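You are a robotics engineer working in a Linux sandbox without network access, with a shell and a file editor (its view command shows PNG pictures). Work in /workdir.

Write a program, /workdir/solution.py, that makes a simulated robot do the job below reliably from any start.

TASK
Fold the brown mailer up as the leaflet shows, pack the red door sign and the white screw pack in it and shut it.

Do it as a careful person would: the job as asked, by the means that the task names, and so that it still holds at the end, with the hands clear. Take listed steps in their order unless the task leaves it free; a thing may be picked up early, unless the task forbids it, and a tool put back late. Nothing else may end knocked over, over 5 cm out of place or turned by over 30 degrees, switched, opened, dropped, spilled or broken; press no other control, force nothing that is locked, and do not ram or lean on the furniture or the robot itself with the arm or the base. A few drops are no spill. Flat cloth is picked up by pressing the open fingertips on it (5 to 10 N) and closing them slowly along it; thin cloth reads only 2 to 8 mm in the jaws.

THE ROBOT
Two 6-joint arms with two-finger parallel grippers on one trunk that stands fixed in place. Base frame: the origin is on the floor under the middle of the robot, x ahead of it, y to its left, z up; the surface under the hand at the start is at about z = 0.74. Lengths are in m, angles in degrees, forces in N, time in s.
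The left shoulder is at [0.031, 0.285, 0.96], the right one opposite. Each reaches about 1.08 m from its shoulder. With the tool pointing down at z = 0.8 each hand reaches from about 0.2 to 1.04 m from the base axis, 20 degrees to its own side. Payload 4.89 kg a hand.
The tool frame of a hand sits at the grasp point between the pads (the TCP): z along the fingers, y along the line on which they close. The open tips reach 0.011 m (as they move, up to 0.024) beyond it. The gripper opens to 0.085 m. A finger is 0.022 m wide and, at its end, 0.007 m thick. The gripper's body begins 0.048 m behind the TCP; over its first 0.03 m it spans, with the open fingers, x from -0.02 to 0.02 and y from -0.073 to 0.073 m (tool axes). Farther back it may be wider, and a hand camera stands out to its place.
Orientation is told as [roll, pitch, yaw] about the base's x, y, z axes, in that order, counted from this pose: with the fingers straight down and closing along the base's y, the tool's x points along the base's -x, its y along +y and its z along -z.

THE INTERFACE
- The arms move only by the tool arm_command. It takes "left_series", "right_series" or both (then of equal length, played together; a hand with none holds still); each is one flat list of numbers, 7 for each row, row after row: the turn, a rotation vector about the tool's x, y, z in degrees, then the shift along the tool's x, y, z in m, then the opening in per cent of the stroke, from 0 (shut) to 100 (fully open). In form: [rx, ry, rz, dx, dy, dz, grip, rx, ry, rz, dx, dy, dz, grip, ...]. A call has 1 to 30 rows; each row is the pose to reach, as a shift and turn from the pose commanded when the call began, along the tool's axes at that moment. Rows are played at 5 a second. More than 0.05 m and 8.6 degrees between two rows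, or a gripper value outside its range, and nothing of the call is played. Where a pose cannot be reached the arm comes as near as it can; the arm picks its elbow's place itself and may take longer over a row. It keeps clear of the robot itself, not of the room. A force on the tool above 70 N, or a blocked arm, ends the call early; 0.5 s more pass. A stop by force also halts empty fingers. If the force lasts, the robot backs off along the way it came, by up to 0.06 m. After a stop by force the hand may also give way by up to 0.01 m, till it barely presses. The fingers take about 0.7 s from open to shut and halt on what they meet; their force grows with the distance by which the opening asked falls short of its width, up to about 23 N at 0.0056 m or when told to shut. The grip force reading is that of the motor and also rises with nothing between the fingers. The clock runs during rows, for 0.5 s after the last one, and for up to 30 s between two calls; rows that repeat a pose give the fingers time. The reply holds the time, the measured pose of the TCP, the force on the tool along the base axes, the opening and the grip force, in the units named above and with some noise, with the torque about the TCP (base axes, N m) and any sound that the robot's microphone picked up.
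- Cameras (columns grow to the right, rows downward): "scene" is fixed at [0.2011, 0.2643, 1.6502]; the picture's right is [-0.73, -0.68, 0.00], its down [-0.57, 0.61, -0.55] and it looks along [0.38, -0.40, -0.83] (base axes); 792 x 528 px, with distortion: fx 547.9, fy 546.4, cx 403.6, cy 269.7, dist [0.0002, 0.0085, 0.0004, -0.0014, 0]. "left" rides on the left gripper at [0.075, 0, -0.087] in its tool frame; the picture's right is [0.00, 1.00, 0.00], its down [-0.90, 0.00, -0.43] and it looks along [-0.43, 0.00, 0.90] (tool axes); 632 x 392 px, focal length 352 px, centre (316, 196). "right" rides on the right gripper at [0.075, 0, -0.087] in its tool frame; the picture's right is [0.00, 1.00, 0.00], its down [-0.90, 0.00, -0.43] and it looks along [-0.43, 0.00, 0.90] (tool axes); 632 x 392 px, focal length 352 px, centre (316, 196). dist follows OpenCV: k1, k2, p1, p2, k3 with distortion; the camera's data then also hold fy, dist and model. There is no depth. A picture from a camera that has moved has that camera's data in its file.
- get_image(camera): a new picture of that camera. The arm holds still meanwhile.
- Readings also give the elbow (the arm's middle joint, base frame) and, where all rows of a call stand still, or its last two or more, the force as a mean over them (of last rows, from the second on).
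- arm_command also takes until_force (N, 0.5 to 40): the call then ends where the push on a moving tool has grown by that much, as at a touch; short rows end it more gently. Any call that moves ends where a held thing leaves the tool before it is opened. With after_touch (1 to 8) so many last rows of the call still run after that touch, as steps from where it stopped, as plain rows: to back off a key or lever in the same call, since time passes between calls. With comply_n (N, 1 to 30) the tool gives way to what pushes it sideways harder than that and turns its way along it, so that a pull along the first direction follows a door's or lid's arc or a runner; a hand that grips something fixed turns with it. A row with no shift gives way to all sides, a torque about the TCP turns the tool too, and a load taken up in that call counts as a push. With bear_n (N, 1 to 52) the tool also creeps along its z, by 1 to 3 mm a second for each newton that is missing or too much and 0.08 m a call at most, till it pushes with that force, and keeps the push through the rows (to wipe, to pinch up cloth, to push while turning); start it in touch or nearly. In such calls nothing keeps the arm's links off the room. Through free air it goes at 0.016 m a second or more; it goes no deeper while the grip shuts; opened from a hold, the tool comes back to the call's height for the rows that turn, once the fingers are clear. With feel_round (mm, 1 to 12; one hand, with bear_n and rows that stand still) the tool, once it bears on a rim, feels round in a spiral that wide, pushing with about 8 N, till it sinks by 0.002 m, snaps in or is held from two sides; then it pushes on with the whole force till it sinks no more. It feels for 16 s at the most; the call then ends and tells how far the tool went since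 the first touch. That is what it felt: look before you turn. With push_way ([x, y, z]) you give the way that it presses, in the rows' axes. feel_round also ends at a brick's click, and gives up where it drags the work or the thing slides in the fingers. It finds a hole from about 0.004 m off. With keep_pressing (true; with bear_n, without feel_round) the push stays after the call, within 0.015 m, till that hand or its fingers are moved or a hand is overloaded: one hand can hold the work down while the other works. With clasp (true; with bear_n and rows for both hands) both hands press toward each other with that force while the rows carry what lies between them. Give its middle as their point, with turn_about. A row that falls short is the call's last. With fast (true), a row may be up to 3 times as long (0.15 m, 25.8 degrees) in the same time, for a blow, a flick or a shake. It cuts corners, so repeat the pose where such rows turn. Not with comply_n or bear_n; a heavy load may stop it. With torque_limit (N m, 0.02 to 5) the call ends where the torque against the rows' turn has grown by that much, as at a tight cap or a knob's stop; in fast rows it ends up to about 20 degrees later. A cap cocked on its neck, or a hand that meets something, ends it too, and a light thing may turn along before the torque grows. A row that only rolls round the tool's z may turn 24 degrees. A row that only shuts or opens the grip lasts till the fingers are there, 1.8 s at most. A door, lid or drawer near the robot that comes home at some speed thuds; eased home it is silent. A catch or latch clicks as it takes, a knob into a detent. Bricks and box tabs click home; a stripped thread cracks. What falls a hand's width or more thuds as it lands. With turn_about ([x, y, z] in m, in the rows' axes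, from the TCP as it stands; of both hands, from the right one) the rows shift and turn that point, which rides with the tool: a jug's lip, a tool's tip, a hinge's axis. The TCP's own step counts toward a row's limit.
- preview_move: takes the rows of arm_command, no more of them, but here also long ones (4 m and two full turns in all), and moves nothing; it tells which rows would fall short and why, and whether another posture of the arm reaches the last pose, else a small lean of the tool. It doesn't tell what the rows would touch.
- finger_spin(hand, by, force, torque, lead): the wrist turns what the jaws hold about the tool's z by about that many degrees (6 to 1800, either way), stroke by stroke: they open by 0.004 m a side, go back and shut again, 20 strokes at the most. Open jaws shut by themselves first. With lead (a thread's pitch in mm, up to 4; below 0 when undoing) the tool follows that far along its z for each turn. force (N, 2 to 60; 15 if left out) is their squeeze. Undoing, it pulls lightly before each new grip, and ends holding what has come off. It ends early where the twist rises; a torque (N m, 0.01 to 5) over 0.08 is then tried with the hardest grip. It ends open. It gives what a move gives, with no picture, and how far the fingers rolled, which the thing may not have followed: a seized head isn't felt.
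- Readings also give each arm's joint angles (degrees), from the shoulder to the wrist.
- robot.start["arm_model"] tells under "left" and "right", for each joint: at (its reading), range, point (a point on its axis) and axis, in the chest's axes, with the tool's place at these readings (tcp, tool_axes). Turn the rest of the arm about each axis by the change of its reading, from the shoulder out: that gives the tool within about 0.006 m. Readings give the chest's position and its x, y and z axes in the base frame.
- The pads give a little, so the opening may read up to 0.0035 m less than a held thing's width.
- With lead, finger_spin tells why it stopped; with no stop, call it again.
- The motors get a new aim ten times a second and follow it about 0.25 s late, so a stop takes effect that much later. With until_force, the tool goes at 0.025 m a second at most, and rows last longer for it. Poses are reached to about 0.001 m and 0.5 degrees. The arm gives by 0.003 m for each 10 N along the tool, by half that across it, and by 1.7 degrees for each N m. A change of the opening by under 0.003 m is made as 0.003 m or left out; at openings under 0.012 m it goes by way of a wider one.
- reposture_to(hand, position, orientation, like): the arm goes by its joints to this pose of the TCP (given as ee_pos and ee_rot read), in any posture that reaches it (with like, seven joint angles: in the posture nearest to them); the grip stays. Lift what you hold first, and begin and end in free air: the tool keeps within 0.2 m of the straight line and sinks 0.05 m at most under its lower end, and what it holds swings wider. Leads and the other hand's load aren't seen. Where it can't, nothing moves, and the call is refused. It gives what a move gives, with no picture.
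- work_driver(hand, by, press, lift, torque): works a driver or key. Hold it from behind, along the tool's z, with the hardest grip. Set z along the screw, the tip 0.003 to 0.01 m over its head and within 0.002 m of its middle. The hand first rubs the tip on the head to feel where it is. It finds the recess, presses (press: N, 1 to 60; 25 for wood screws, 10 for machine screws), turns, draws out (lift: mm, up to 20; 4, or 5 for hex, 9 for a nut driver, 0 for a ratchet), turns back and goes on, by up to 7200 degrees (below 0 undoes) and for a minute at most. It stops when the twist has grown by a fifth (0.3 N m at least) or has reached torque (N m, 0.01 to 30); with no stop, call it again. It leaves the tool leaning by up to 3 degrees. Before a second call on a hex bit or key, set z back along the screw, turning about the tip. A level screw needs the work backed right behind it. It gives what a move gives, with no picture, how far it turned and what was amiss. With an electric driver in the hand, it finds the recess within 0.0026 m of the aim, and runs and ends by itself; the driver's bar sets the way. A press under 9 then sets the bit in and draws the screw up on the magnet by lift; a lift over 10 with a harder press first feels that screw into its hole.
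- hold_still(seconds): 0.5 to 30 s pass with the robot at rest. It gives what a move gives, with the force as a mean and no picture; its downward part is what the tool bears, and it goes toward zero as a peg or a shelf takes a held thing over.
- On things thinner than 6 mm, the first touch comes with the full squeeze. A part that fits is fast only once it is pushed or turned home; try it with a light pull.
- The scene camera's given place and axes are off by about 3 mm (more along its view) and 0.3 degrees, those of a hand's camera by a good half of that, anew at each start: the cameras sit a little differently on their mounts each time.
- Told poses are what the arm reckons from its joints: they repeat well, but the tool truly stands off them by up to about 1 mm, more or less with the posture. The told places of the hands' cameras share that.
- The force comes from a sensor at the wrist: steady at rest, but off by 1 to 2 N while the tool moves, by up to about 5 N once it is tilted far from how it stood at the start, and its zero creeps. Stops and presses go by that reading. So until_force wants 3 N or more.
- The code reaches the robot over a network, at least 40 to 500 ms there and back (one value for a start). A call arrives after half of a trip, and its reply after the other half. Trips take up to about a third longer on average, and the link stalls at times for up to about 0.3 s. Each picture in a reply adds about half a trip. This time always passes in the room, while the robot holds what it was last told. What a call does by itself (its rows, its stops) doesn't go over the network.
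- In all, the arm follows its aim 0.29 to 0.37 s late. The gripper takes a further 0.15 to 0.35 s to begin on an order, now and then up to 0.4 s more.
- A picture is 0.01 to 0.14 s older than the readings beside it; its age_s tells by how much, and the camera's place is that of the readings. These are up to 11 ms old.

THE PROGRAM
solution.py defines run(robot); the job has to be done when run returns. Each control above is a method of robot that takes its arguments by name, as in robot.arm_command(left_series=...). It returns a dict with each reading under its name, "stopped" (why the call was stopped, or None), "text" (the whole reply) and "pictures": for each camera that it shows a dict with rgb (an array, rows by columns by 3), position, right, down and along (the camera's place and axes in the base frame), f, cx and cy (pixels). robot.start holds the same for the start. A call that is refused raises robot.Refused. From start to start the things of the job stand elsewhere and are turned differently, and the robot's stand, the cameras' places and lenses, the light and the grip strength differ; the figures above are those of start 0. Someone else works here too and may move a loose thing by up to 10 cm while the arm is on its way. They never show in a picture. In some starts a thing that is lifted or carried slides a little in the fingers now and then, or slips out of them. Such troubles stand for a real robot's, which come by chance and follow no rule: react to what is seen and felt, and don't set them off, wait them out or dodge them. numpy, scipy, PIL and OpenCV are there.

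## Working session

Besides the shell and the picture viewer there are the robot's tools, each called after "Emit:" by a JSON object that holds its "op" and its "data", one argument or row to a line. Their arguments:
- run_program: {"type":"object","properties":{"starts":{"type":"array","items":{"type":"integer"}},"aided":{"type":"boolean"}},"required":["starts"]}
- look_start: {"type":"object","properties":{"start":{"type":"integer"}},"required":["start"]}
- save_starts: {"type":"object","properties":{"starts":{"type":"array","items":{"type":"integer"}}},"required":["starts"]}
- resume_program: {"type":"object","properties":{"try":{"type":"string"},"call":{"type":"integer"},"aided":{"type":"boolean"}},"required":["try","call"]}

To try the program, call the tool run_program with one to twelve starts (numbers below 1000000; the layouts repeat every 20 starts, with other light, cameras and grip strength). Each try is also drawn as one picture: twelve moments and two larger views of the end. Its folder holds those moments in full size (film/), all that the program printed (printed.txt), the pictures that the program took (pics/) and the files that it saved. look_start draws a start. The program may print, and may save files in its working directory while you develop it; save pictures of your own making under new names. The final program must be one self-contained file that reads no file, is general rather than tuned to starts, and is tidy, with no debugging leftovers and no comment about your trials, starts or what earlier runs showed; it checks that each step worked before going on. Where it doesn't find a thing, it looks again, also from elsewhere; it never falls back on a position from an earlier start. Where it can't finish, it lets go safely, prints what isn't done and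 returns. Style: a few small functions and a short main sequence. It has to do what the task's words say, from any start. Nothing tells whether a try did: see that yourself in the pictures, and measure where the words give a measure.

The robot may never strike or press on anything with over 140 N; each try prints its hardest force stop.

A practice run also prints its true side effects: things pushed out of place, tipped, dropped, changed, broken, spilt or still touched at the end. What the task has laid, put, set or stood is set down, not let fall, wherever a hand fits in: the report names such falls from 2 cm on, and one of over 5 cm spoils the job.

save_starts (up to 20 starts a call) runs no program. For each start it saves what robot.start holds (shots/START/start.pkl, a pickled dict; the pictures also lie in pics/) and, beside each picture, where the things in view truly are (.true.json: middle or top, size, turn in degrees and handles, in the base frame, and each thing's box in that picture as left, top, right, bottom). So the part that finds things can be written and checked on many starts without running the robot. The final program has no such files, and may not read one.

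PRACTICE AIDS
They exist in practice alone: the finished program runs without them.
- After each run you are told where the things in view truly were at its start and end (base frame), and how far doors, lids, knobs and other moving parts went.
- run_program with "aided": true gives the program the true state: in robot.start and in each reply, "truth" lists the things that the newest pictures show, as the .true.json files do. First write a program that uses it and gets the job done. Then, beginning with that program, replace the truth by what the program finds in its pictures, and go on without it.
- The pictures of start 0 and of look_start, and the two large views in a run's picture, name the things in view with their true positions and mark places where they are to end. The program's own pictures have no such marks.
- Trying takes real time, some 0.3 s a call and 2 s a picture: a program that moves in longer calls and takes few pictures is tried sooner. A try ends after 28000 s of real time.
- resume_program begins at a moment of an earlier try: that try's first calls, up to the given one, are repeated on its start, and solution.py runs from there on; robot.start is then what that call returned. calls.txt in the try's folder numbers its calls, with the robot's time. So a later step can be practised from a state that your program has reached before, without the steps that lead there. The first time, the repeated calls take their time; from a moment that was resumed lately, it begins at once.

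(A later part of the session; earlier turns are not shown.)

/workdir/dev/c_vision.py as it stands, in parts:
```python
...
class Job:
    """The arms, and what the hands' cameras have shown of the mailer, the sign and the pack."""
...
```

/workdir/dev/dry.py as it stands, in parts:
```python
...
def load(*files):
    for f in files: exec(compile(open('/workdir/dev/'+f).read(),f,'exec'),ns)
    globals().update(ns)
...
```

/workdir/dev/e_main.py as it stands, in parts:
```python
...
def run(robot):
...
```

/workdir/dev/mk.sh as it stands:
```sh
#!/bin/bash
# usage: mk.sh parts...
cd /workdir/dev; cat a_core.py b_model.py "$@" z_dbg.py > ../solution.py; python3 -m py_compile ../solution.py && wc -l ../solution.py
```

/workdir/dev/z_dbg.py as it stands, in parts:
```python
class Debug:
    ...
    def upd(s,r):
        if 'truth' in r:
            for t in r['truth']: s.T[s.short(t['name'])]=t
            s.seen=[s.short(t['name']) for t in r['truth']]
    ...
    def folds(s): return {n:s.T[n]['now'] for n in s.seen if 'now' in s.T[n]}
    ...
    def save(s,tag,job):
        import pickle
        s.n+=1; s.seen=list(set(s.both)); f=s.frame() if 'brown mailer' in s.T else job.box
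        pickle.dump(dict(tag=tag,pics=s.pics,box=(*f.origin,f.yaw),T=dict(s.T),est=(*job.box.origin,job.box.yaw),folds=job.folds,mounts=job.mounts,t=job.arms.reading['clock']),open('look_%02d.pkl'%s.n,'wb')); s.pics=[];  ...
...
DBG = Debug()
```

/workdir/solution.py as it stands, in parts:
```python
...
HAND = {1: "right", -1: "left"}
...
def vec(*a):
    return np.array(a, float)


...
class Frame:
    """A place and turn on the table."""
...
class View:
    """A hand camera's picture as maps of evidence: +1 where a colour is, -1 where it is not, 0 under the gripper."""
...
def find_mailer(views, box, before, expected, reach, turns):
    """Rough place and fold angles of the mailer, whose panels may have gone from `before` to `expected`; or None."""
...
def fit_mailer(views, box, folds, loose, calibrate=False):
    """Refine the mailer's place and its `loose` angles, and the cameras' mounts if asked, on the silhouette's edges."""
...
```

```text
truly, parts that move: brown mailer left inner wall turns from 90 (shut) to 0 (open) degrees: 0 at the start, 0 to 137 on the way, 90.5 at the end; brown mailer left back ear turns from 90 (shut) to 0 (open) degrees: 0 at the start, -12.3 to 148.5 on the way, 89.5 at the end; brown mailer left wall top turns from 90 (shut) to 0 (open) degrees: 0 at the start, -1.2 to 89.4 on the way, 88.8 at the end; brown mailer left outer wall turns from 90 (shut) to 0 (open) degrees: -0 at the start, -0.1 to 90.5 on the way, 89.5 at the end; brown mailer left lid wing turns from 90 (shut) to 0 (open) degrees: 0 at the start, 0 to 161.5 on the way, 94.7 at the end; brown mailer right front ear turns from 90 (shut) to 0 (open) degrees: -0 at the start, -27.9 to 148.5 on the way, 89.5 at the end; brown mailer right inner wall turns from 90 (shut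) to 0 (open) degrees: 0 at the start, 0 to 124.9 on the way, 93.9 at the end; brown mailer right wall top turns from 90 (shut) to 0 (open) degrees: 0 at the start, -1.1 to 86.3 on the way, 85.3 at the end

start 106: the program ran to its end; ended at 856 s after 317 calls; force stops 0; side effects: none; picture: runs/054_start106/film.png
truly, at the start (base frame, m): brown mailer middle [0.456, -0.108, 0.741], turned -104.0 degrees; red door sign middle [0.478, 0.334, 0.748], turned -125.0 degrees; brown mailer inside top [0.46, -0.109, 0.743], turned -104.0 degrees; white screw pack middle [0.494, -0.407, 0.748], turned -86.0 degrees; brown mailer left inner wall middle [0.503, 0.079, 0.741], turned to 0.0 degrees (shut 90.0, open 0.0); brown mailer left wall top middle [0.495, 0.048, 0.741], turned to 0.0 degrees (shut 90.0, open 0.0); brown mailer right back ear middle [0.511, -0.247, 0.741], turned to 0.0 degrees (shut 90.0, open 0.0); brown mailer left back ear middle [0.57, -0.012, 0.741], turned to 0.0 degrees (shut 90.0, open 0.0); brown mailer right lid wing middle [0.601, -0.256, 0.741], turned to 0.0 degrees (shut 90.0, open 0.0); brown mailer left outer wall middle [0.487, 0.016, 0.741], turned to -0.0 degrees (shut 90.0, open 0.0); brown mailer left lid wing middle [0.654, -0.045, 0.741], turned to 0.0 degrees (shut 90.0, open 0.0); brown mailer right wall top middle [0.417, -0.264, 0.741], turned to 0.0 degrees (shut 90.0, open 0.0); brown mailer right inner wall middle [0.409, -0.296, 0.741], turned to 0.0 degrees (shut 90.0, open 0.0); brown mailer right outer wall middle [0.425, -0.232, 0.741], turned to -0.0 degrees (shut 90.0, open 0.0); brown mailer lid middle [0.626, -0.15, 0.741], turned to -0.0 degrees (shut 90.0, open 0.0); brown mailer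 back wall middle [0.542, -0.129, 0.741], turned to -0.0 degrees (shut 90.0, open 0.0)
truly, at the end (base frame, m): brown mailer middle [0.54, -0.05, 0.741], turned -90.0 degrees; red door sign middle [0.568, -0.05, 0.751], turned -93.0 degrees; white screw pack middle [0.517, -0.049, 0.751], turned -90.0 degrees; brown mailer left lid wing middle [0.538, 0.036, 0.816], turned to 93.7 degrees (shut 90.0, open 0.0); brown mailer right lid wing middle [0.537, -0.135, 0.816], turned to 94.8 degrees (shut 90.0, open 0.0); brown mailer left wall top middle [0.54, 0.045, 0.801], turned to 80.7 degrees (shut 90.0, open 0.0); brown mailer right wall top middle [0.54, -0.145, 0.801], turned to 83.1 degrees (shut 90.0, open 0.0); brown mailer tuck flap middle [0.479, -0.05, 0.859], turned to 50.6 degrees (shut 90.0, open 0.0); brown mailer lid middle [0.551, -0.05, 0.833], turned to 54.0 degrees (shut 90.0, open 0.0); brown mailer left outer wall middle [0.54, 0.049, 0.771], turned to 89.6 degrees (shut 90.0, open 0.0); brown mailer left inner wall middle [0.54, 0.042, 0.773], turned to 98.5 degrees (shut 90.0, open 0.0); brown mailer right outer wall middle [0.54, -0.148, 0.771], turned to 89.6 degrees (shut 90.0, open 0.0); brown mailer right inner wall middle [0.54, -0.141, 0.772], turned to 96.2 degrees (shut 90.0, open 0.0); brown mailer back wall middle [0.599, -0.05, 0.771], turned to 91.1 degrees (shut 90.0, open 0.0); brown mailer front wall middle [0.482, -0.05, 0.771], turned to 90.9 degrees (shut 90.0, open 0.0)
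truly, parts that move: brown mailer left inner wall turns from 90 (shut) to 0 (open) degrees: 0 at the start, 0 to 134.9 on the way, 98.5 at the end; brown mailer left wall top turns from 90 (shut) to 0 (open) degrees: 0 at the start, -1.2 to 82 on the way, 80.7 at the end; brown mailer right back ear turns from 90 (shut) to 0 (open) degrees: 0 at the start, -12.5 to 146.1 on the way, 89.5 at the end; brown mailer left back ear turns from 90 (shut) to 0 (open) degrees: 0 at the start, -12.5 to 144.4 on the way, 89.5 at the end; brown mailer right lid wing turns from 90 (shut) to 0 (open) degrees: 0 at the start, 0 to 160.5 on the way, 94.8 at the end; brown mailer left outer wall turns from 90 (shut) to 0 (open) degrees: -0 at the start, -0.1 to 90.5 on the way, 89.6 at the end; brown mailer left lid wing turns from 90 (shut) to 0 (open) degrees: 0 at the start, 0 to 159.3 on the way, 93.7 at the end; brown mailer right wall top turns from 90 (shut) to 0 (open) degrees: 0 at the start, -1.2 to 85.5 on the way, 83.1 at the end
pack the door sign: the door sign is not in the fingers
Gave up: could not shut the lid. That step and those after it are not done, so the mailer is not packed and shut.

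start 107: the program ran to its end; ended at 707 s after 294 calls; force stops 0; side effects: none; picture: runs/054_start107/film.png
truly, at the start (base frame, m): brown mailer middle [0.392, -0.008, 0.741], turned -128.0 degrees; red door sign middle [0.467, 0.317, 0.748], turned -78.0 degrees; brown mailer inside top [0.395, -0.011, 0.743], turned -128.0 degrees; white screw pack middle [0.433, -0.301, 0.748], turned -126.0 degrees; brown mailer right lid wing middle [0.464, -0.203, 0.741], turned to 0.0 degrees (shut 90.0, open 0.0); brown mailer tuck flap middle [0.595, -0.168, 0.741], turned to -0.0 degrees (shut 90.0, open 0.0); brown mailer lid middle [0.53, -0.117, 0.741], turned to -0.0 degrees (shut 90.0, open 0.0); brown mailer left inner wall middle [0.512, 0.143, 0.741], turned to 0.0 degrees (shut 90.0, open 0.0); brown mailer right back ear middle [0.386, -0.157, 0.741], turned to 0.0 degrees (shut 90.0, open 0.0); brown mailer back wall middle [0.462, -0.063, 0.741], turned to -0.0 degrees (shut 90.0, open 0.0); brown mailer left wall top middle [0.492, 0.118, 0.741], turned to 0.0 degrees (shut 90.0, open 0.0); brown mailer left lid wing middle [0.598, -0.032, 0.741], turned to 0.0 degrees (shut 90.0, open 0.0); brown mailer left outer wall middle [0.471, 0.092, 0.741], turned to -0.0 degrees (shut 90.0, open 0.0); mailer leaflet middle [0.836, 0.05, 0.873], turned -98.0 degrees; brown mailer left front ear middle [0.399, 0.141, 0.741], turned to -0.0 degrees (shut 90.0, open 0.0); brown mailer right outer wall middle [0.313, -0.109, 0.741], turned to -0.0 degrees (shut 90.0, open 0.0)
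truly, at the end (base frame, m): brown mailer left wall top middle [0.502, 0.083, 0.801], turned to 87.2 degrees (shut 90.0, open 0.0); brown mailer right wall top middle [0.502, -0.107, 0.801], turned to 81.8 degrees (shut 90.0, open 0.0); brown mailer left lid wing middle [0.502, 0.073, 0.777], turned to 94.8 degrees (shut 90.0, open 0.0); brown mailer left outer wall middle [0.502, 0.087, 0.771], turned to 89.5 degrees (shut 90.0, open 0.0); brown mailer right lid wing middle [0.502, -0.097, 0.776], turned to 93.8 degrees (shut 90.0, open 0.0); brown mailer right outer wall middle [0.502, -0.11, 0.771], turned to 89.6 degrees (shut 90.0, open 0.0); brown mailer left inner wall middle [0.502, 0.08, 0.772], turned to 92.1 degrees (shut 90.0, open 0.0); brown mailer right inner wall middle [0.502, -0.103, 0.772], turned to 97.4 degrees (shut 90.0, open 0.0); brown mailer lid middle [0.502, -0.012, 0.798], turned to 91.2 degrees (shut 90.0, open 0.0); brown mailer back wall middle [0.56, -0.012, 0.771], turned to 91.1 degrees (shut 90.0, open 0.0); brown mailer front wall middle [0.443, -0.012, 0.771], turned to 89.3 degrees (shut 90.0, open 0.0); brown mailer tuck flap middle [0.446, -0.012, 0.77], turned to 88.3 degrees (shut 90.0, open 0.0); mailer leaflet middle [0.836, 0.05, 0.873], turned -98.0 degrees
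truly, parts that move: brown mailer right lid wing turns from 90 (shut) to 0 (open) degrees: 0 at the start, 0 to 159.2 on the way, 93.8 at the end; brown mailer tuck flap turns from 90 (shut) to 0 (open) degrees: -0 at the start, -0 to 108.3 on the way, 88.3 at the end; brown mailer lid turns from 90 (shut) to 0 (open) degrees: -0 at the start, -48.1 to 91.2 on the way, 91.2 at the end; brown mailer left inner wall turns from 90 (shut) to 0 (open) degrees: 0 at the start, 0 to 136.7 on the way, 92.1 at the end; brown mailer right back ear turns from 90 (shut) to 0 (open) degrees: 0 at the start, -12.5 to 145 on the way, 89.5 at the end; brown mailer back wall turns from 90 (shut) to 0 (open) degrees: -0 at the start, -0 to 142 on the way, 91.1 at the end; brown mailer left wall top turns from 90 (shut) to 0 (open) degrees: 0 at the start, -1.4 to 87.9 on the way, 87.2 at the end; brown mailer left lid wing turns from 90 (shut) to 0 (open) degrees: 0 at the start, 0 to 161 on the way, 94.8 at the end

start 108: the program ran to its end; ended at 635 s after 269 calls; force stops 0; side effects: none; picture: runs/054_start108/film.png
truly, at the start (base frame, m): brown mailer middle [0.446, -0.136, 0.741], turned -68.0 degrees; red door sign middle [0.43, 0.244, 0.748], turned 18.0 degrees; brown mailer inside top [0.449, -0.134, 0.743], turned -68.0 degrees; white screw pack middle [0.438, -0.395, 0.748], turned -105.0 degrees; brown mailer right inner wall middle [0.518, -0.315, 0.741], turned to 0.0 degrees (shut 90.0, open 0.0); brown mailer right wall top middle [0.506, -0.285, 0.741], turned to 0.0 degrees (shut 90.0, open 0.0); brown mailer right outer wall middle [0.494, -0.254, 0.741], turned to -0.0 degrees (shut 90.0, open 0.0); brown mailer left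 lid wing middle [0.569, 0.031, 0.741], turned to 0.0 degrees (shut 90.0, open 0.0); brown mailer right back ear middle [0.572, -0.215, 0.741], turned to 0.0 degrees (shut 90.0, open 0.0); brown mailer tuck flap middle [0.686, -0.039, 0.741], turned to -0.0 degrees (shut 90.0, open 0.0); brown mailer right front ear middle [0.41, -0.281, 0.741], turned to -0.0 degrees (shut 90.0, open 0.0); brown mailer right lid wing middle [0.65, -0.17, 0.741], turned to 0.0 degrees (shut 90.0, open 0.0); brown mailer lid middle [0.608, -0.07, 0.741], turned to -0.0 degrees (shut 90.0, open 0.0); brown mailer left back ear middle [0.481, 0.009, 0.741], turned to 0.0 degrees (shut 90.0, open 0.0); orange t-shirt middle [0.597, -0.69, 0.775], its own corners (two of the hem, then the upper outer ends) [[0.516, -0.685, 0.742], [0.592, -0.667, 0.741], [0.613, -0.788, 0.741], [0.536, -0.617, 0.743]], the middle of its top edge [0.689, -0.743, 0.742], 17% lying open; mailer leaflet middle [0.852, -0.171, 0.873], turned -82.0 degrees
truly, at the end (base frame, m): brown mailer left wall top middle [0.533, 0.015, 0.801], turned to 81.7 degrees (shut 90.0, open 0.0); brown mailer right wall top middle [0.536, -0.175, 0.801], turned to 82.9 degrees (shut 90.0, open 0.0); brown mailer left lid wing middle [0.533, 0.005, 0.777], turned to 94.4 degrees (shut 90.0, open 0.0); brown mailer right lid wing middle [0.536, -0.166, 0.776], turned to 94.5 degrees (shut 90.0, open 0.0); brown mailer right outer wall middle [0.536, -0.179, 0.771], turned to 89.6 degrees (shut 90.0, open 0.0); brown mailer left outer wall middle [0.533, 0.018, 0.771], turned to 89.6 degrees (shut 90.0, open 0.0); brown mailer left inner wall middle [0.533, 0.011, 0.772], turned to 97.5 degrees (shut 90.0, open 0.0); brown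 mailer right inner wall middle [0.536, -0.172, 0.772], turned to 96.4 degrees (shut 90.0, open 0.0); brown mailer lid middle [0.535, -0.08, 0.798], turned to 91.2 degrees (shut 90.0, open 0.0); brown mailer back wall middle [0.593, -0.079, 0.771], turned to 91.1 degrees (shut 90.0, open 0.0); brown mailer front wall middle [0.475, -0.081, 0.771], turned to 89.3 degrees (shut 90.0, open 0.0); brown mailer tuck flap middle [0.478, -0.081, 0.77], turned to 88.4 degrees (shut 90.0, open 0.0); mailer leaflet middle [0.852, -0.171, 0.873], turned -82.0 degrees
truly, parts that move: brown mailer right inner wall turns from 90 (shut) to 0 (open) degrees: 0 at the start, 0 to 123.8 on the way, 96.4 at the end; brown mailer right wall top turns from 90 (shut) to 0 (open) degrees: 0 at the start, -1.2 to 83.2 on the way, 82.9 at the end; brown mailer right outer wall turns from 90 (shut) to 0 (open) degrees: -0 at the start, -0.1 to 90.4 on the way, 89.6 at the end; brown mailer left lid wing turns from 90 (shut) to 0 (open) degrees: 0 at the start, 0 to 160.6 on the way, 94.4 at the end; brown mailer right back ear turns from 90 (shut) to 0 (open) degrees: 0 at the start, -12.2 to 145.1 on the way, 89.5 at the end; brown mailer tuck flap turns from 90 (shut) to 0 (open) degrees: -0 at the start, -0 to 107.8 on the way, 88.4 at the end; brown mailer right front ear turns from 90 (shut) to 0 (open) degrees: -0 at the start, -26.9 to 151.5 on the way, 89.5 at the end; brown mailer right lid wing turns from 90 (shut) to 0 (open) degrees: 0 at the start, 0 to 160.4 on the way, 94.5 at the end

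start 109: the program ran to its end; ended at 638 s after 279 calls; force stops 0; side effects: none; picture: runs/054_start109/film.png
truly, at the start (base frame, m): brown mailer middle [0.492, -0.097, 0.741], turned -66.0 degrees; red door sign middle [0.506, 0.252, 0.748], turned -46.0 degrees; brown mailer inside top [0.496, -0.096, 0.743], turned -66.0 degrees; white screw pack middle [0.542, -0.384, 0.748], turned -107.0 degrees; brown mailer right inner wall middle [0.571, -0.274, 0.741], turned to 0.0 degrees (shut 90.0, open 0.0); brown mailer right wall top middle [0.558, -0.244, 0.741], turned to 0.0 degrees (shut 90.0, open 0.0); brown mailer right outer wall middle [0.545, -0.214, 0.741], turned to -0.0 degrees (shut 90.0, open 0.0); brown mailer right front ear middle [0.462, -0.244, 0.741], turned to -0.0 degrees (shut 90.0, open 0.0); brown mailer right back ear middle [0.622, -0.172, 0.741], turned to 0.0 degrees (shut 90.0, open 0.0); brown mailer left lid wing middle [0.609, 0.074, 0.741], turned to 0.0 degrees (shut 90.0, open 0.0); brown mailer right lid wing middle [0.698, -0.125, 0.741], turned to 0.0 degrees (shut 90.0, open 0.0); brown mailer left back ear middle [0.523, 0.049, 0.741], turned to 0.0 degrees (shut 90.0, open 0.0); brown mailer front wall middle [0.412, -0.134, 0.741], turned to 0.0 degrees (shut 90.0, open 0.0); brown mailer tuck flap middle [0.729, 0.008, 0.741], turned to -0.0 degrees (shut 90.0, open 0.0); brown mailer back wall middle [0.573, -0.061, 0.741], turned to -0.0 degrees (shut 90.0, open 0.0); brown mailer lid middle [0.653, -0.026, 0.741], turned to -0.0 degrees (shut 90.0, open 0.0)
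truly, at the end (base frame, m): brown mailer middle [0.53, -0.08, 0.741], turned -89.0 degrees; brown mailer right wall top middle [0.532, -0.176, 0.801], turned to 85.2 degrees (shut 90.0, open 0.0); brown mailer left wall top middle [0.529, 0.015, 0.801], turned to 82.2 degrees (shut 90.0, open 0.0); brown mailer right lid wing middle [0.532, -0.166, 0.776], turned to 94.5 degrees (shut 90.0, open 0.0); brown mailer left lid wing middle [0.53, 0.005, 0.777], turned to 94.7 degrees (shut 90.0, open 0.0); brown mailer right outer wall middle [0.532, -0.179, 0.771], turned to 89.5 degrees (shut 90.0, open 0.0); brown mailer left outer wall middle [0.529, 0.018, 0.771], turned to 89.6 degrees (shut 90.0, open 0.0); brown mailer left inner wall middle [0.529, 0.011, 0.772], turned to 97.0 degrees (shut 90.0, open 0.0); brown mailer right inner wall middle [0.532, -0.172, 0.772], turned to 94.1 degrees (shut 90.0, open 0.0); brown mailer lid middle [0.531, -0.08, 0.798], turned to 91.1 degrees (shut 90.0, open 0.0); brown mailer back wall middle [0.589, -0.08, 0.771], turned to 91.2 degrees (shut 90.0, open 0.0); brown mailer front wall middle [0.471, -0.081, 0.771], turned to 89.2 degrees (shut 90.0, open 0.0); brown mailer tuck flap middle [0.474, -0.081, 0.77], turned to 88.4 degrees (shut 90.0, open 0.0); mailer leaflet middle [0.895, -0.116, 0.873], turned -78.0 degrees
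truly, parts that move: brown mailer right inner wall turns from 90 (shut) to 0 (open) degrees: 0 at the start, 0 to 124.3 on the way, 94.1 at the end; brown mailer right wall top turns from 90 (shut) to 0 (open) degrees: 0 at the start, -1.2 to 85.8 on the way, 85.2 at the end; brown mailer right outer wall turns from 90 (shut) to 0 (open) degrees: -0 at the start, -0.1 to 90.5 on the way, 89.5 at the end; brown mailer right front ear turns from 90 (shut) to 0 (open) degrees: -0 at the start, -27.5 to 150 on the way, 89.5 at the end; brown mailer right back ear turns from 90 (shut) to 0 (open) degrees: 0 at the start, -12.1 to 146.2 on the way, 89.5 at the end; brown mailer left lid wing turns from 90 (shut) to 0 (open) degrees: 0 at the start, 0 to 160.8 on the way, 94.7 at the end; brown mailer right lid wing turns from 90 (shut) to 0 (open) degrees: 0 at the start, 0 to 160.9 on the way, 94.5 at the end; brown mailer left back ear turns from 90 (shut) to 0 (open) degrees: 0 at the start, -12.1 to 146.1 on the way, 89.5 at the end
```

View /workdir/runs/054_start106/film.png

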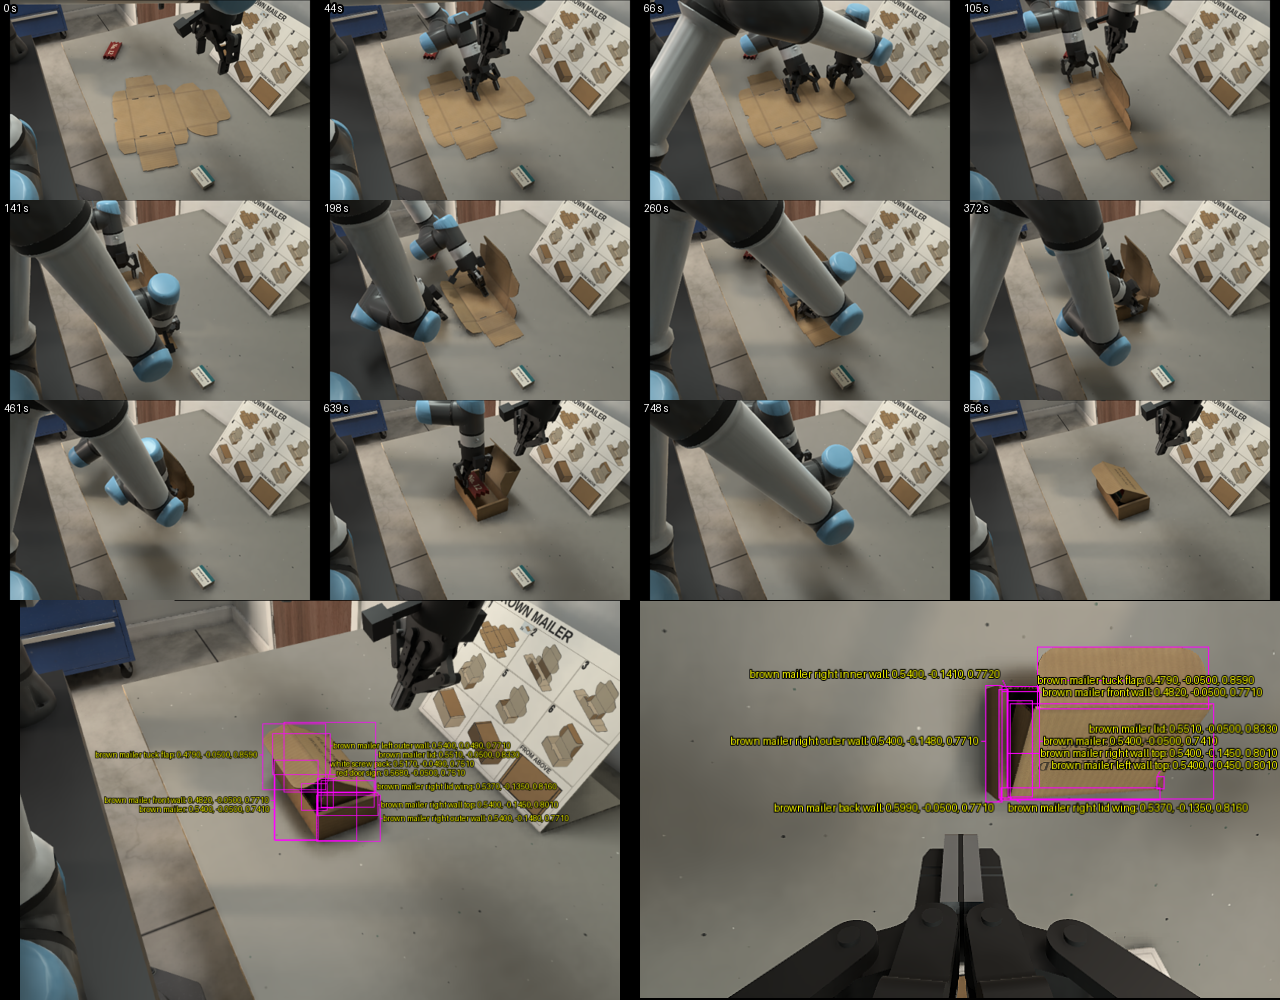

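```bash
cd /workdir/runs/054_start106; ls . film; ls pics | tail -30; cat printed.txt; tail -75 calls.txt | cut -c1-220
```

```text
.:
calls.txt
film
film.png
pics
printed.txt
solution.py

film:
00_0s.png
01_44s.png
02_66s.png
03_105s.png
04_141s.png
05_198s.png
06_260s.png
07_372s.png
08_461s.png
09_639s.png
10_748s.png
11_856s.png
281_left.json
281_left.png
288_left.json
288_left.png
294_right.json
294_right.png
295_left.json
295_left.png
312_right.json
312_right.png
313_left.json
313_left.png
319_right.json
319_right.png
325_right.json
325_right.png
326_left.json
326_left.png
339_right.json
339_right.png
340_left.json
340_left.png
353_right.json
353_right.png
354_left.json
354_left.png
367_right.json
367_right.png
368_left.json
368_left.png
pack the door sign: the door sign is not in the fingers
Gave up: could not shut the lid. That step and those after it are not done, so the mailer is not packed and shut.
243 642.5 s arm_command
244 644.8 s arm_command
245 647.0 s arm_command
246 650.0 s arm_command
247 654.1 s arm_command
248 654.5 s get_image
249 655.1 s get_image
250 661.3 s arm_command
251 663.1 s arm_command
252 666.7 s arm_command
253 669.5 s arm_command
254 671.0 s hold_still
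255 672.3 s arm_command
256 673.5 s arm_command
257 674.9 s arm_command
258 676.1 s arm_command
259 677.4 s arm_command
260 678.6 s arm_command
261 681.3 s arm_command
262 683.7 s arm_command
263 685.7 s arm_command
264 689.8 s arm_command
265 690.2 s get_image
266 690.8 s get_image
267 696.6 s arm_command
268 700.5 s arm_command
269 703.2 s arm_command
270 710.2 s arm_command
271 710.6 s get_image
272 712.7 s arm_command
273 715.1 s arm_command
274 717.2 s arm_command
275 720.4 s arm_command
276 724.5 s arm_command
277 725.0 s get_image
278 725.6 s get_image
279 731.4 s arm_command
280 733.8 s arm_command
281 738.3 s arm_command
282 745.8 s arm_command
283 747.8 s arm_command
284 750.9 s arm_command
285 754.7 s arm_command
286 760.6 s hold_still
287 763.8 s arm_command
288 765.8 s arm_command
289 769.9 s arm_command
290 770.3 s get_image
291 770.9 s get_image
292 776.2 s arm_command
293 778.5 s arm_command
294 783.0 s arm_command
295 790.0 s arm_command
296 791.7 s arm_command
297 794.8 s arm_command
298 798.0 s arm_command
299 803.9 s hold_still
300 806.2 s arm_command
301 808.3 s arm_command
302 812.3 s arm_command
303 812.8 s get_image
304 813.4 s get_image
305 818.6 s arm_command
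306 820.9 s arm_command
307 825.5 s arm_command
308 832.5 s arm_command
309 834.1 s arm_command
310 837.2 s arm_command
311 840.4 s arm_command
312 846.4 s hold_still
313 848.6 s arm_command
314 850.7 s arm_command
315 854.8 s arm_command
316 855.1 s get_image
317 855.8 s get_image
```

```bash
cd /workdir/runs/054_start106/pics; python3 - <<'E'
from PIL import Image
names=['325_right','326_left','339_right','340_left','353_right','354_left']
im=Image.new('RGB',(632*2,392*3))
for i,n in enumerate(names): im.paste(Image.open(n+'.png'),((i%2)*632,(i//2)*392))
im.save('/workdir/dev/two.png')
E
cd /workdir/dev; cat z_dbg.py; cat mkres.py
```

```text
class Debug:
    """practice only"""
    T = {}; seen = []; job = None; last = {}
    NAMES = {'front wall':'front','back wall':'back','tuck flap':'tuck','lid':'lid'}
    def log(s,*a):
        with open('log.txt','a') as f: print(*a,file=f)
    def short(s,n):
        n=n.replace('brown mailer ','')
        return s.NAMES.get(n,n.replace(' lid wing',' wing').replace(' wall top',' top').replace(' wall',''))
    def upd(s,r):
        if 'truth' in r:
            for t in r['truth']: s.T[s.short(t['name'])]=t
            s.seen=[s.short(t['name']) for t in r['truth']]
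    def reply(s,arms,rows):
        s.upd(arms.reading)
        ex=[l[:150] for l in arms.reading['text'].split('\n') if not l.startswith(('clock','left_','right_','chest','left joints','right joints')) and 'as much as was asked' not in l and 'so far' not in l]
        if ex: s.log('   !',ex)
    def folds(s): return {n:s.T[n]['now'] for n in s.seen if 'now' in s.T[n]}
    def frame(s):
        m=s.T['brown mailer']; c=vec(*m['centre'])*1000; yaw=m['yaw']
        ns=[n for n in s.seen if n in PANELS and PANELS[n][0]=='floor' and n in s.T]
        pl=placed_panels({n:t['now'] for n,t in s.T.items() if 'now' in t})
        CEN={'front':(0,-59),'back':(0,59),'lid':(0,118),'tuck':(0,232.4)}
        for sd,h in HAND.items(): CEN.update({h+' outer':(sd*98.3,0),h+' top':(sd*157.4,0),h+' inner':(sd*164.1,0),h+' front ear':(sd*95,-89.2),h+' back ear':(sd*95,89.2)})
        P=[vec(0,0,0)];Q=[c]
        for n in s.seen:
            if n in CEN and (PANELS[n][0]=='floor' or PANELS[n][0] in s.seen) and abs(s.T[n]['pivot'][2]-.7415)<.002:
                P.append(pl[n][0]@vec(*CEN[n],MID)+pl[n][1]);Q.append(vec(*s.T[n]['pivot'])*1000)
        P=np.array(P)@[1,1j,0];Q=np.array(Q)@[1,1j,0]
        if len(P)>2:
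            y=np.degrees(np.angle(((Q-Q.mean())*np.conj(P-P.mean())).sum())); yaw=float(np.clip(y,yaw-.5,yaw+.5))
        o=(Q-P*np.exp(1j*np.radians(yaw))).mean()
        return Frame(o.real,o.imag,740,yaw)
    pics=[]; n=0; NM={'door sign':'red door sign','screw pack':'white screw pack'}; both=[]
    def picture(s,r,side,job):
        s.upd(r); s.pics.append((side,r['pictures'][HAND[side]],job.arms.measured(side)[2])); s.both=s.both+s.seen
    def save(s,tag,job):
        import pickle
        s.n+=1; s.seen=list(set(s.both)); f=s.frame() if 'brown mailer' in s.T else job.box
        pickle.dump(dict(tag=tag,pics=s.pics,box=(*f.origin,f.yaw),T=dict(s.T),est=(*job.box.origin,job.box.yaw),folds=job.folds,mounts=job.mounts,t=job.arms.reading['clock']),open('look_%02d.pkl'%s.n,'wb')); s.pics=[]; s.both=[]
    def extra(s,job):
        job.views_over(job.box.origin,(170,30,190),attitude(10,0,-45))
    def looked(s,tag,job,loose):
        if s.pics: s.save(tag,job)
        s.show('%d:%s'%(s.n,tag),job,False)
        s.log('   box',job.box.origin[:2].round(1),round(job.box.yaw,1),' '.join('%s=%.0f'%(''.join(w[0] for w in n.split()) if ' ' in n else n,job.folds[n]) for n in loose))
    def thing(s,job,thing,p):
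        t=s.T.get(s.NM[thing.name]); o=''
        if t: o='err %s tilt %s z %s'%((p.origin[:2]-vec(*t['centre'][:2])*1000).round(),t['tilt'],t['foot_top_z'])
        s.log('   ',thing.name,job.box.local(p.origin)[:2].round(),round(p.yaw-job.box.yaw),o)
    def held(s,job,thing,meant,held,along):
        s.save('held',job); t=s.T.get(s.NM[thing.name]); o=''
        if t: o='true %.1f tilt %s'%(along@(vec(*t['centre'])*1000-meant.origin),t['tilt'])
        s.log('%d:held'%s.n,held is not meant,'%.1f'%(along@(held.origin-meant.origin)),o)
    def show(s,tag,job,hands=True):
        f=job.box; a=job.arms; o=[tag,'t%.0f'%a.reading['clock']]
        if hands:
            for sd in (-1,1):
                p,R,g=a.measured(sd); o.append('%s%s F%s g%.1f'%(HAND[sd][0].upper(),f.local(p+R[:,2]*tip_reach(g)).round(1).tolist(),(a.force(sd)@f.axes).round(1).tolist(),g))
        if 'brown mailer' not in s.T: return s.log(' '.join(o).replace(', ',','))
        t=s.frame(); o.append('| d%s %.1f%s'%(f.local(t.origin)[:2].round(1).tolist(),t.yaw-f.yaw,' TILT%s'%s.T['brown mailer']['tilt'] if s.T['brown mailer']['tilt'] else ''))
        o.append(' '.join('%s=%.0f'%(''.join(w[0] for w in n.split()) if ' ' in n else n,v) for n,v in sorted(s.folds().items()) if abs(v)>0.9 and abs(v-s.last.get(n,999))>0.6)); s.last={**s.last,**{n:v for n,v in s.folds().items() if abs(v-s.last.get(n,999))>0.6}}
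        s.log(' '.join(o).replace(', ',','))


DBG = Debug()
"""resume main from a look pkl: mkres.py RUN NN 'body'"""
import pickle,sys,numpy as np
d=pickle.load(open('/workdir/runs/%s/look_%02d.pkl'%(sys.argv[1],int(sys.argv[2])),'rb'))
s=open('e_main.py').read(); s=s[:s.index('def run(')]
s+='''def run(robot):
    job = Job(robot); DBG.upd(robot.start); job.box = Frame%s; job.folds = %r; job.mounts = {%s}
    try:
%s
    except Failed as trouble:
        print("Not done: %%s." %% trouble)
'''%(tuple(map(float,d['est'])),{k:float(v) for k,v in d['folds'].items()},', '.join('%d: vec%s'%(k,tuple(map(float,v))) for k,v in d['mounts'].items()),'\n'.join('        '+l for l in sys.argv[3].split('\n')))
open('res.py','w').write(s)
```

View /workdir/dev/two.png

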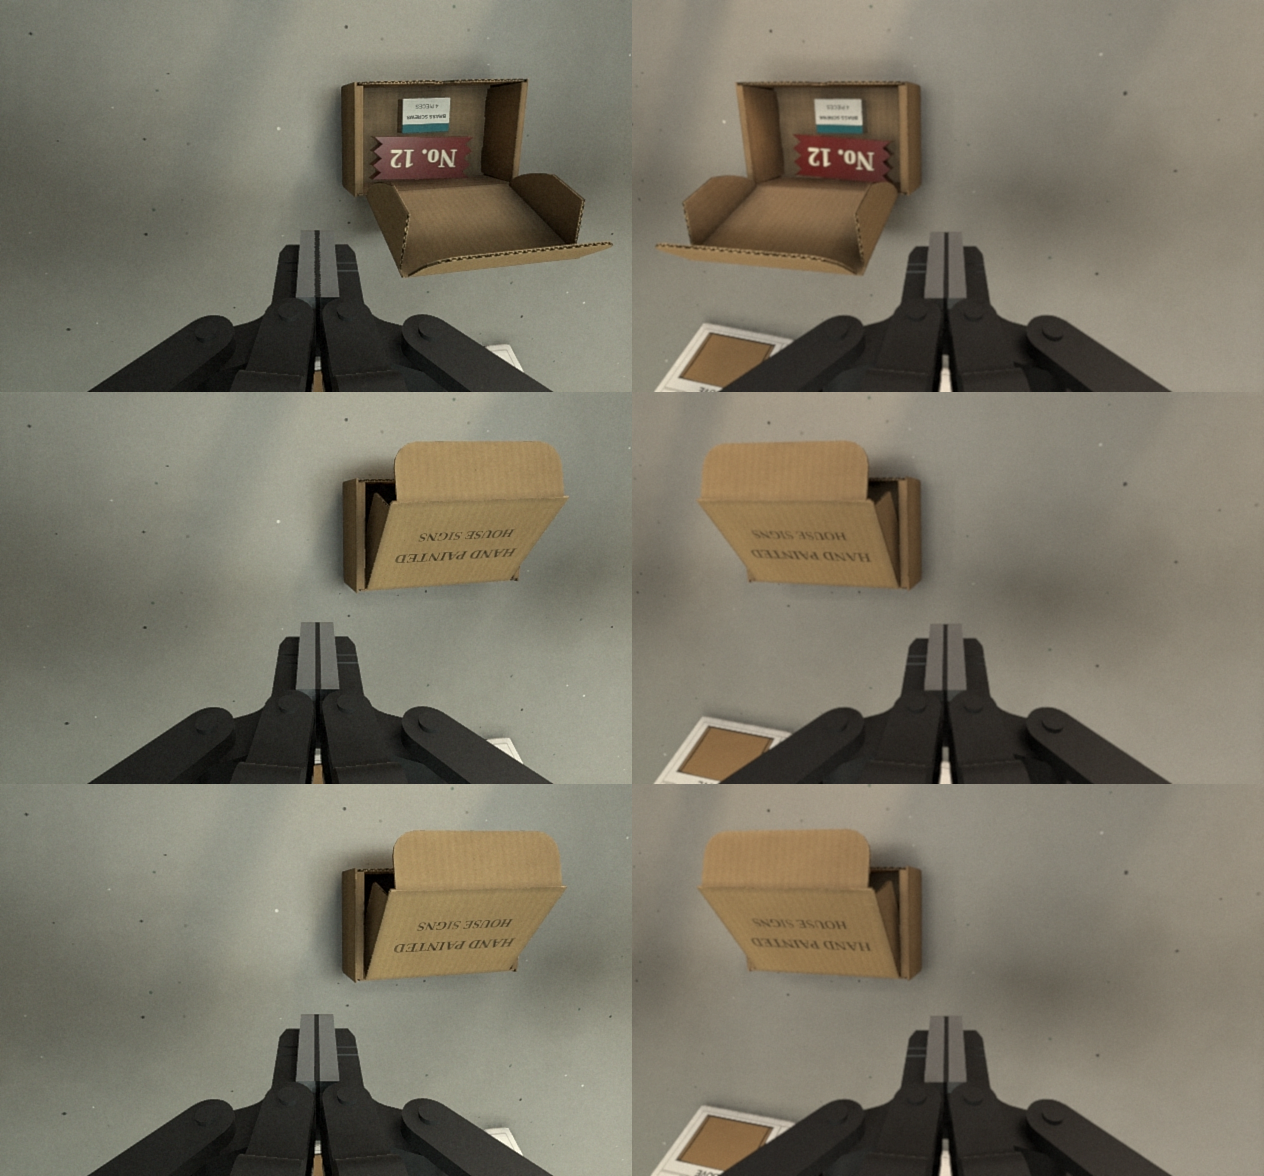

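```bash
cd /workdir/runs/054_start106/pics; ls | grep png | tr '\n' ' '; cat 325_right.json; echo; grep -n get_image ../calls.txt | awk '{print $1}' | tr '\n' ' '
```

```text
000_left.png 000_right.png 000_scene.png 002_right.png 003_left.png 006_right.png 007_left.png 010_right.png 011_left.png 021_right.png 022_left.png 052_right.png 054_left.png 070_right.png 072_left.png 081_right.png 082_left.png 119_right.png 120_left.png 138_right.png 139_left.png 157_right.png 158_left.png 194_right.png 195_left.png 230_right.png 231_left.png 242_right.png 243_left.png 255_right.png 256_left.png 267_right.png 268_left.png 280_right.png 281_left.png 288_left.png 294_right.png 295_left.png 312_right.png 313_left.png 319_right.png 325_right.png 326_left.png 339_right.png 340_left.png 353_right.png 354_left.png 367_right.png 368_left.png {"position": [0.5002, -0.2546, 1.1678], "right": [0.0186, 0.9859, 0.1662], "down": [0.9715, -0.0571, 0.2299], "along": [0.2361, 0.1572, -0.9589], "f": 352.4, "cx": 316.0, "cy": 196.0, "age_s": 0.034}
2:2 3:3 5:5 6:6 8:8 9:9 16:16 17:17 40:40 41:41 52:52 53:53 60:60 61:61 92:92 93:93 108:108 109:109 124:124 125:125 157:157 158:158 190:190 191:191 201:201 202:202 212:212 213:213 223:223 224:224 235:235 236:236 242:242 248:248 249:249 265:265 266:266 271:271 277:277 278:278 290:290 291:291 303:303 304:304 316:316 317:317 
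```

```bash
cd /workdir/dev; cat > replay.py <<'E'
"""offline: redo the looks of an unaided run from its pictures. usage: replay.py RUN"""
import sys,json,glob,numpy as np
from PIL import Image
sys.path.insert(0,'/workdir'); import solution as S
from solution import *
def pics(run):
    out=[]
    for f in sorted(glob.glob('/workdir/runs/%s/pics/*.png'%run)):
        n=f.split('/')[-1]
        if n.startswith('000') or 'scene' in n: continue
        d=json.load(open(f[:-4]+'.json')); d['rgb']=np.array(Image.open(f).convert('RGB')); out.append((n,1 if 'right' in n else -1,d))
    return out
def views(ps,mounts): return [View(d,s,0,mounts[s]) for n,s,d in ps]
def look(vs,box,folds,expected,reach=180,turns=range(-40,41,5)):
    b,f=find_mailer(vs,box,folds,expected,reach,turns)
    loose=sorted({*expected,*(n for n in("front","back","lid","tuck") if n in f)})
    return fit_mailer(vs,b,f,loose)[:2]
def survey(P):
    m=dict.fromkeys(HAND,np.zeros(6)); box,f=look(views(P[:2],m),Frame(480,0,740,-90),{},{},300,range(-180,180,5))
    t=views(P[2:4],m); v=views(P[4:6],m); box,f=look(v,box,f,{}); box,_,m=fit_mailer(v+t,box,{},[],calibrate=True); return box,m
FOLDED={'front':89,'back':89,'lid':-27,'tuck':62}
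for h in HAND.values(): FOLDED.update({h+' outer':90,h+' top':85,h+' inner':95,h+' front ear':88,h+' back ear':88,h+' wing':98})
if __name__=='__main__':
    P=pics(sys.argv[1]); box,m=survey(P); print(box.origin,box.yaw,{k:v.round(2).tolist() for k,v in m.items()})
    pairs=[(a,b) for a,b in zip(P,P[1:]) if a[1]==1 and b[1]==-1 and int(b[0][:3])-int(a[0][:3])<3]
    box=Frame(530,float(sys.argv[2]),740,-90); f=dict(FOLDED); n=int(sys.argv[3])
    for k,p in enumerate(pairs[-n-5:]):
        box,f=look(views(p,m),box,f,{'lid':90,'tuck':90} if k>=5 else {})
        print(p[0][0],box.origin.round(1),round(box.yaw,2),{q:round(f[q],1) for q in('front','back','lid','tuck')})
E
python3 replay.py 054_start106 -50 3; for s in 101:-38 103:-54 108:-80; do echo $s; python3 replay.py 054_start${s%:*} ${s#*:} 1; done
```

```text
[ 454.59715712 -107.60612753  740.        ] -103.83217468788247 {1: [1.32, -0.05, 2.93, -0.01, -0.04, 0.09], -1: [-0.37, -0.81, 1.3, -0.05, 0.11, 0.06]}
267_right.png [530.8 -52.3 740. ] -89.55 {'front': np.float64(90.6), 'back': np.float64(90.0), 'lid': np.float64(-23.8), 'tuck': np.float64(61.0)}
280_right.png [531.2 -52.2 740. ] -89.48 {'front': np.float64(90.5), 'back': np.float64(90.2), 'lid': np.float64(-23.9), 'tuck': np.float64(60.9)}
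294_right.png [532.4 -52.2 740. ] -89.45 {'front': np.float64(90.9), 'back': np.float64(89.9), 'lid': np.float64(-23.7), 'tuck': np.float64(60.9)}
312_right.png [532.8 -52.1 740. ] -89.43 {'front': np.float64(90.7), 'back': np.float64(89.4), 'lid': np.float64(-23.1), 'tuck': np.float64(60.5)}
325_right.png [532.9 -51.9 740. ] -89.45 {'front': np.float64(90.7), 'back': np.float64(89.2), 'lid': np.float64(-22.8), 'tuck': np.float64(60.4)}
339_right.png [536.4 -50.8 740. ] -89.7 {'front': np.float64(91.8), 'back': np.float64(91.4), 'lid': np.float64(53.0), 'tuck': np.float64(51.9)}
353_right.png [537.7 -49.9 740. ] -89.87 {'front': np.float64(91.9), 'back': np.float64(91.5), 'lid': np.float64(53.5), 'tuck': np.float64(51.7)}
367_right.png [539.  -49.7 740. ] -90.27 {'front': np.float64(91.7), 'back': np.float64(91.5), 'lid': np.float64(53.5), 'tuck': np.float64(51.7)}
101:-38
[467.51518022 -37.63087298 740.        ] -136.42932040352488 {1: [0.19, 0.41, -1.17, -0.01, -0.02, 0.07], -1: [-0.14, 0.69, 0.13, -0.1, 0.05, -0.07]}
103:-54
[485.24108162 -84.71701304 740.        ] -88.44255870697263 {1: [0.96, -0.53, 3.83, -0.05, -0.08, -0.13], -1: [0.5, 1.08, -0.76, -0.11, 0.11, 0.02]}
108:-80
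[ 445.68471908 -136.20273303  740.        ] -68.16889535185142 {1: [1.48, 0.24, 1.91, -0.13, 0.03, -0.02], -1: [-0.34, 0.16, 0.6, 0.02, 0.11, -0.07]}Traceback (most recent call last):
  File "/workdir/dev/replay.py", line 28, in <module>
    box,f=look(views(p,m),box,f,{'lid':90,'tuck':90} if k>=5 else {})
          ~~~~^^^^^^^^^^^^^^^^^^^^^^^^^^^^^^^^^^^^^^^^^^^^^^^^^^^^^^^
  File "/workdir/dev/replay.py", line 15, in look
    b,f=find_mailer(vs,box,folds,expected,reach,turns)
    ^^^
TypeError: cannot unpack non-iterable NoneType object
Traceback (most recent call last):
  File "/workdir/dev/replay.py", line 28, in <module>
    box,f=look(views(p,m),box,f,{'lid':90,'tuck':90} if k>=5 else {})
          ~~~~^^^^^^^^^^^^^^^^^^^^^^^^^^^^^^^^^^^^^^^^^^^^^^^^^^^^^^^
  File "/workdir/dev/replay.py", line 15, in look
    b,f=find_mailer(vs,box,folds,expected,reach,turns)
    ^^^
TypeError: cannot unpack non-iterable NoneType object
Traceback (most recent call last):
  File "/workdir/dev/replay.py", line 28, in <module>
    box,f=look(views(p,m),box,f,{'lid':90,'tuck':90} if k>=5 else {})
          ~~~~^^^^^^^^^^^^^^^^^^^^^^^^^^^^^^^^^^^^^^^^^^^^^^^^^^^^^^^
  File "/workdir/dev/replay.py", line 15, in look
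    b,f=find_mailer(vs,box,folds,expected,reach,turns)
    ^^^
TypeError: cannot unpack non-iterable NoneType object
```

```bash
cd /workdir/dev; cp ../solution.py final_054.py
cat > mkres2.py <<'E'
"""mkres2.py 'Frame args' 'folds update' 'mounts' 'body'"""
import sys
s=open('e_main.py').read(); s=s[:s.index('def run(')]
s+='''def run(robot):
    job = Job(robot); DBG.upd(robot.start); job.box = Frame(%s); job.folds = {'front':89,'back':89,'lid':-27,'tuck':62}
    for h in HAND.values(): job.folds.update({h+' outer':90,h+' top':85,h+' inner':95,h+' front ear':88,h+' back ear':88,h+' wing':98})
    job.folds.update(%s); job.mounts = {k: vec(*v) for k, v in %s.items()}
    try:
%s
    except Failed as trouble:
        print("Not done: %%s." %% trouble)
'''%(sys.argv[1],sys.argv[2],sys.argv[3],'\n'.join('        '+l for l in sys.argv[4].split('\n')))
open('res.py','w').write(s)
E
M106='{1: [1.32, -0.05, 2.93, -0.01, -0.04, 0.09], -1: [-0.37, -0.81, 1.3, -0.05, 0.11, 0.06]}'
python3 mkres2.py '532.9,-51.9,740,-89.45' "front=90.7,back=89.2,lid=-22.8,tuck=60.4" "$M106" "DBG.show('start',job)
shut_lid(job,-1)
job.look({'lid':90,'tuck':90})"; ./mk.sh c_vision.py d_steps.py res.py; grep -h -A4 "== shut" ../runs/053_start3[1459]/log.txt | cut -c1-200
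```

```text
953 ../solution.py
== shut the lid
hold t678 L[-184.7,20.5,305.4] F[0.5,-0.6,-0.7] g0.0 R[102.5,-14.8,58.3] F[1.0,-7.6,34.3] g0.0 | d[-0.5,-0.4] -0.0 ro=90
   ! ['stopped in row 30 (left hand): the held thing left the tool; the commanded pose is now the measured one']
lid48 t692 L[29.8,-21.4,111.9] F[-1.9,-1.3,3.6] g41.2 R[102.8,-13.6,57.9] F[1.0,-5.5,33.2] g0.0 | d[-1.2,1.5] -0.3 lid=46 tuck=106
lid68 t696 L[30.1,-34.0,80.3] F[-0.4,0.5,1.5] g41.2 R[103.3,-13.5,57.8] F[1.4,-4.9,33.7] g0.0 | d[-1.2,1.7] -0.0 lid=67
--
== shut the lid
hold t642 L[-185.1,18.1,305.5] F[-0.5,-0.2,-1.2] g0.0 R[103.3,-14.5,57.9] F[-0.2,-2.8,30.5] g0.0 | d[-1.0,0.3] -0.1 ro=90
lid48 t655 L[29.8,-21.7,113.0] F[1.3,-2.4,2.8] g40.5 R[103.7,-14.0,57.6] F[1.7,-2.3,29.1] g0.0 | d[-1.2,0.3] -0.0 lid=46 tuck=106
lid68 t658 L[29.8,-34.8,81.3] F[1.0,-3.7,1.9] g41.1 R[103.5,-14.1,57.4] F[1.7,-2.0,29.0] g0.0 | d[-1.5,0.3] 0.5 lid=66
lid94 t661 L[29.9,-52.8,58.2] F[-0.6,-0.2,3.8] g61.5 R[103.6,-14.0,57.3] F[2.0,-1.8,28.4] g0.0 | d[-1.5,0.3] 0.5 lid=91 tuck=88
--
== shut the lid
hold t605 L[-185.1,20.0,305.7] F[0.0,0.9,0.1] g0.0 R[102.6,-15.3,58.1] F[0.4,-8.5,34.4] g0.0 | d[-0.6,-0.7] -0.1 
lid48 t618 L[29.9,-21.8,113.5] F[0.6,-1.5,3.0] g40.1 R[103.1,-14.2,57.8] F[0.4,-6.0,31.1] g0.0 | d[-0.6,-0.6] 0.2 back=91 lid=46 ro=90 tuck=108
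lid68 t621 L[29.6,-34.8,82.0] F[0.6,-2.7,2.3] g40.9 R[103.6,-14.1,57.7] F[0.2,-4.0,31.5] g0.0 | d[-0.6,-0.6] 0.2 lid=66
lid94 t624 L[29.5,-51.7,58.8] F[-1.8,0.1,6.3] g61.6 R[103.6,-14.0,57.5] F[0.9,-3.9,30.9] g0.0 | d[-0.6,-0.6] 0.2 lid=91 tuck=88
--
== shut the lid
hold t642 L[-185.2,18.4,305.6] F[-1.5,-0.7,-0.3] g0.0 R[102.6,-14.9,58.6] F[0.0,-7.5,33.7] g0.0 | d[-0.1,-0.8] 0.3 
lid48 t654 L[30.3,-22.1,112.8] F[0.9,-2.2,3.3] g39.8 R[103.0,-13.9,58.2] F[0.2,-4.2,31.5] g0.0 | d[-0.1,0.2] 0.3 back=91 lid=48 ro=90 tuck=106
lid68 t657 L[30.4,-35.3,82.1] F[0.6,-3.6,3.4] g39.8 R[103.1,-13.8,58.1] F[0.3,-3.8,31.6] g0.0 | d[-0.1,0.2] 0.3 lid=68 tuck=105
lid94 t660 L[30.2,-52.3,58.4] F[0.4,-1.1,4.9] g60.8 R[103.3,-13.6,58.0] F[0.8,-3.5,31.1] g0.0 | d[-0.1,0.2] 0.3 lid=91 tuck=88
```

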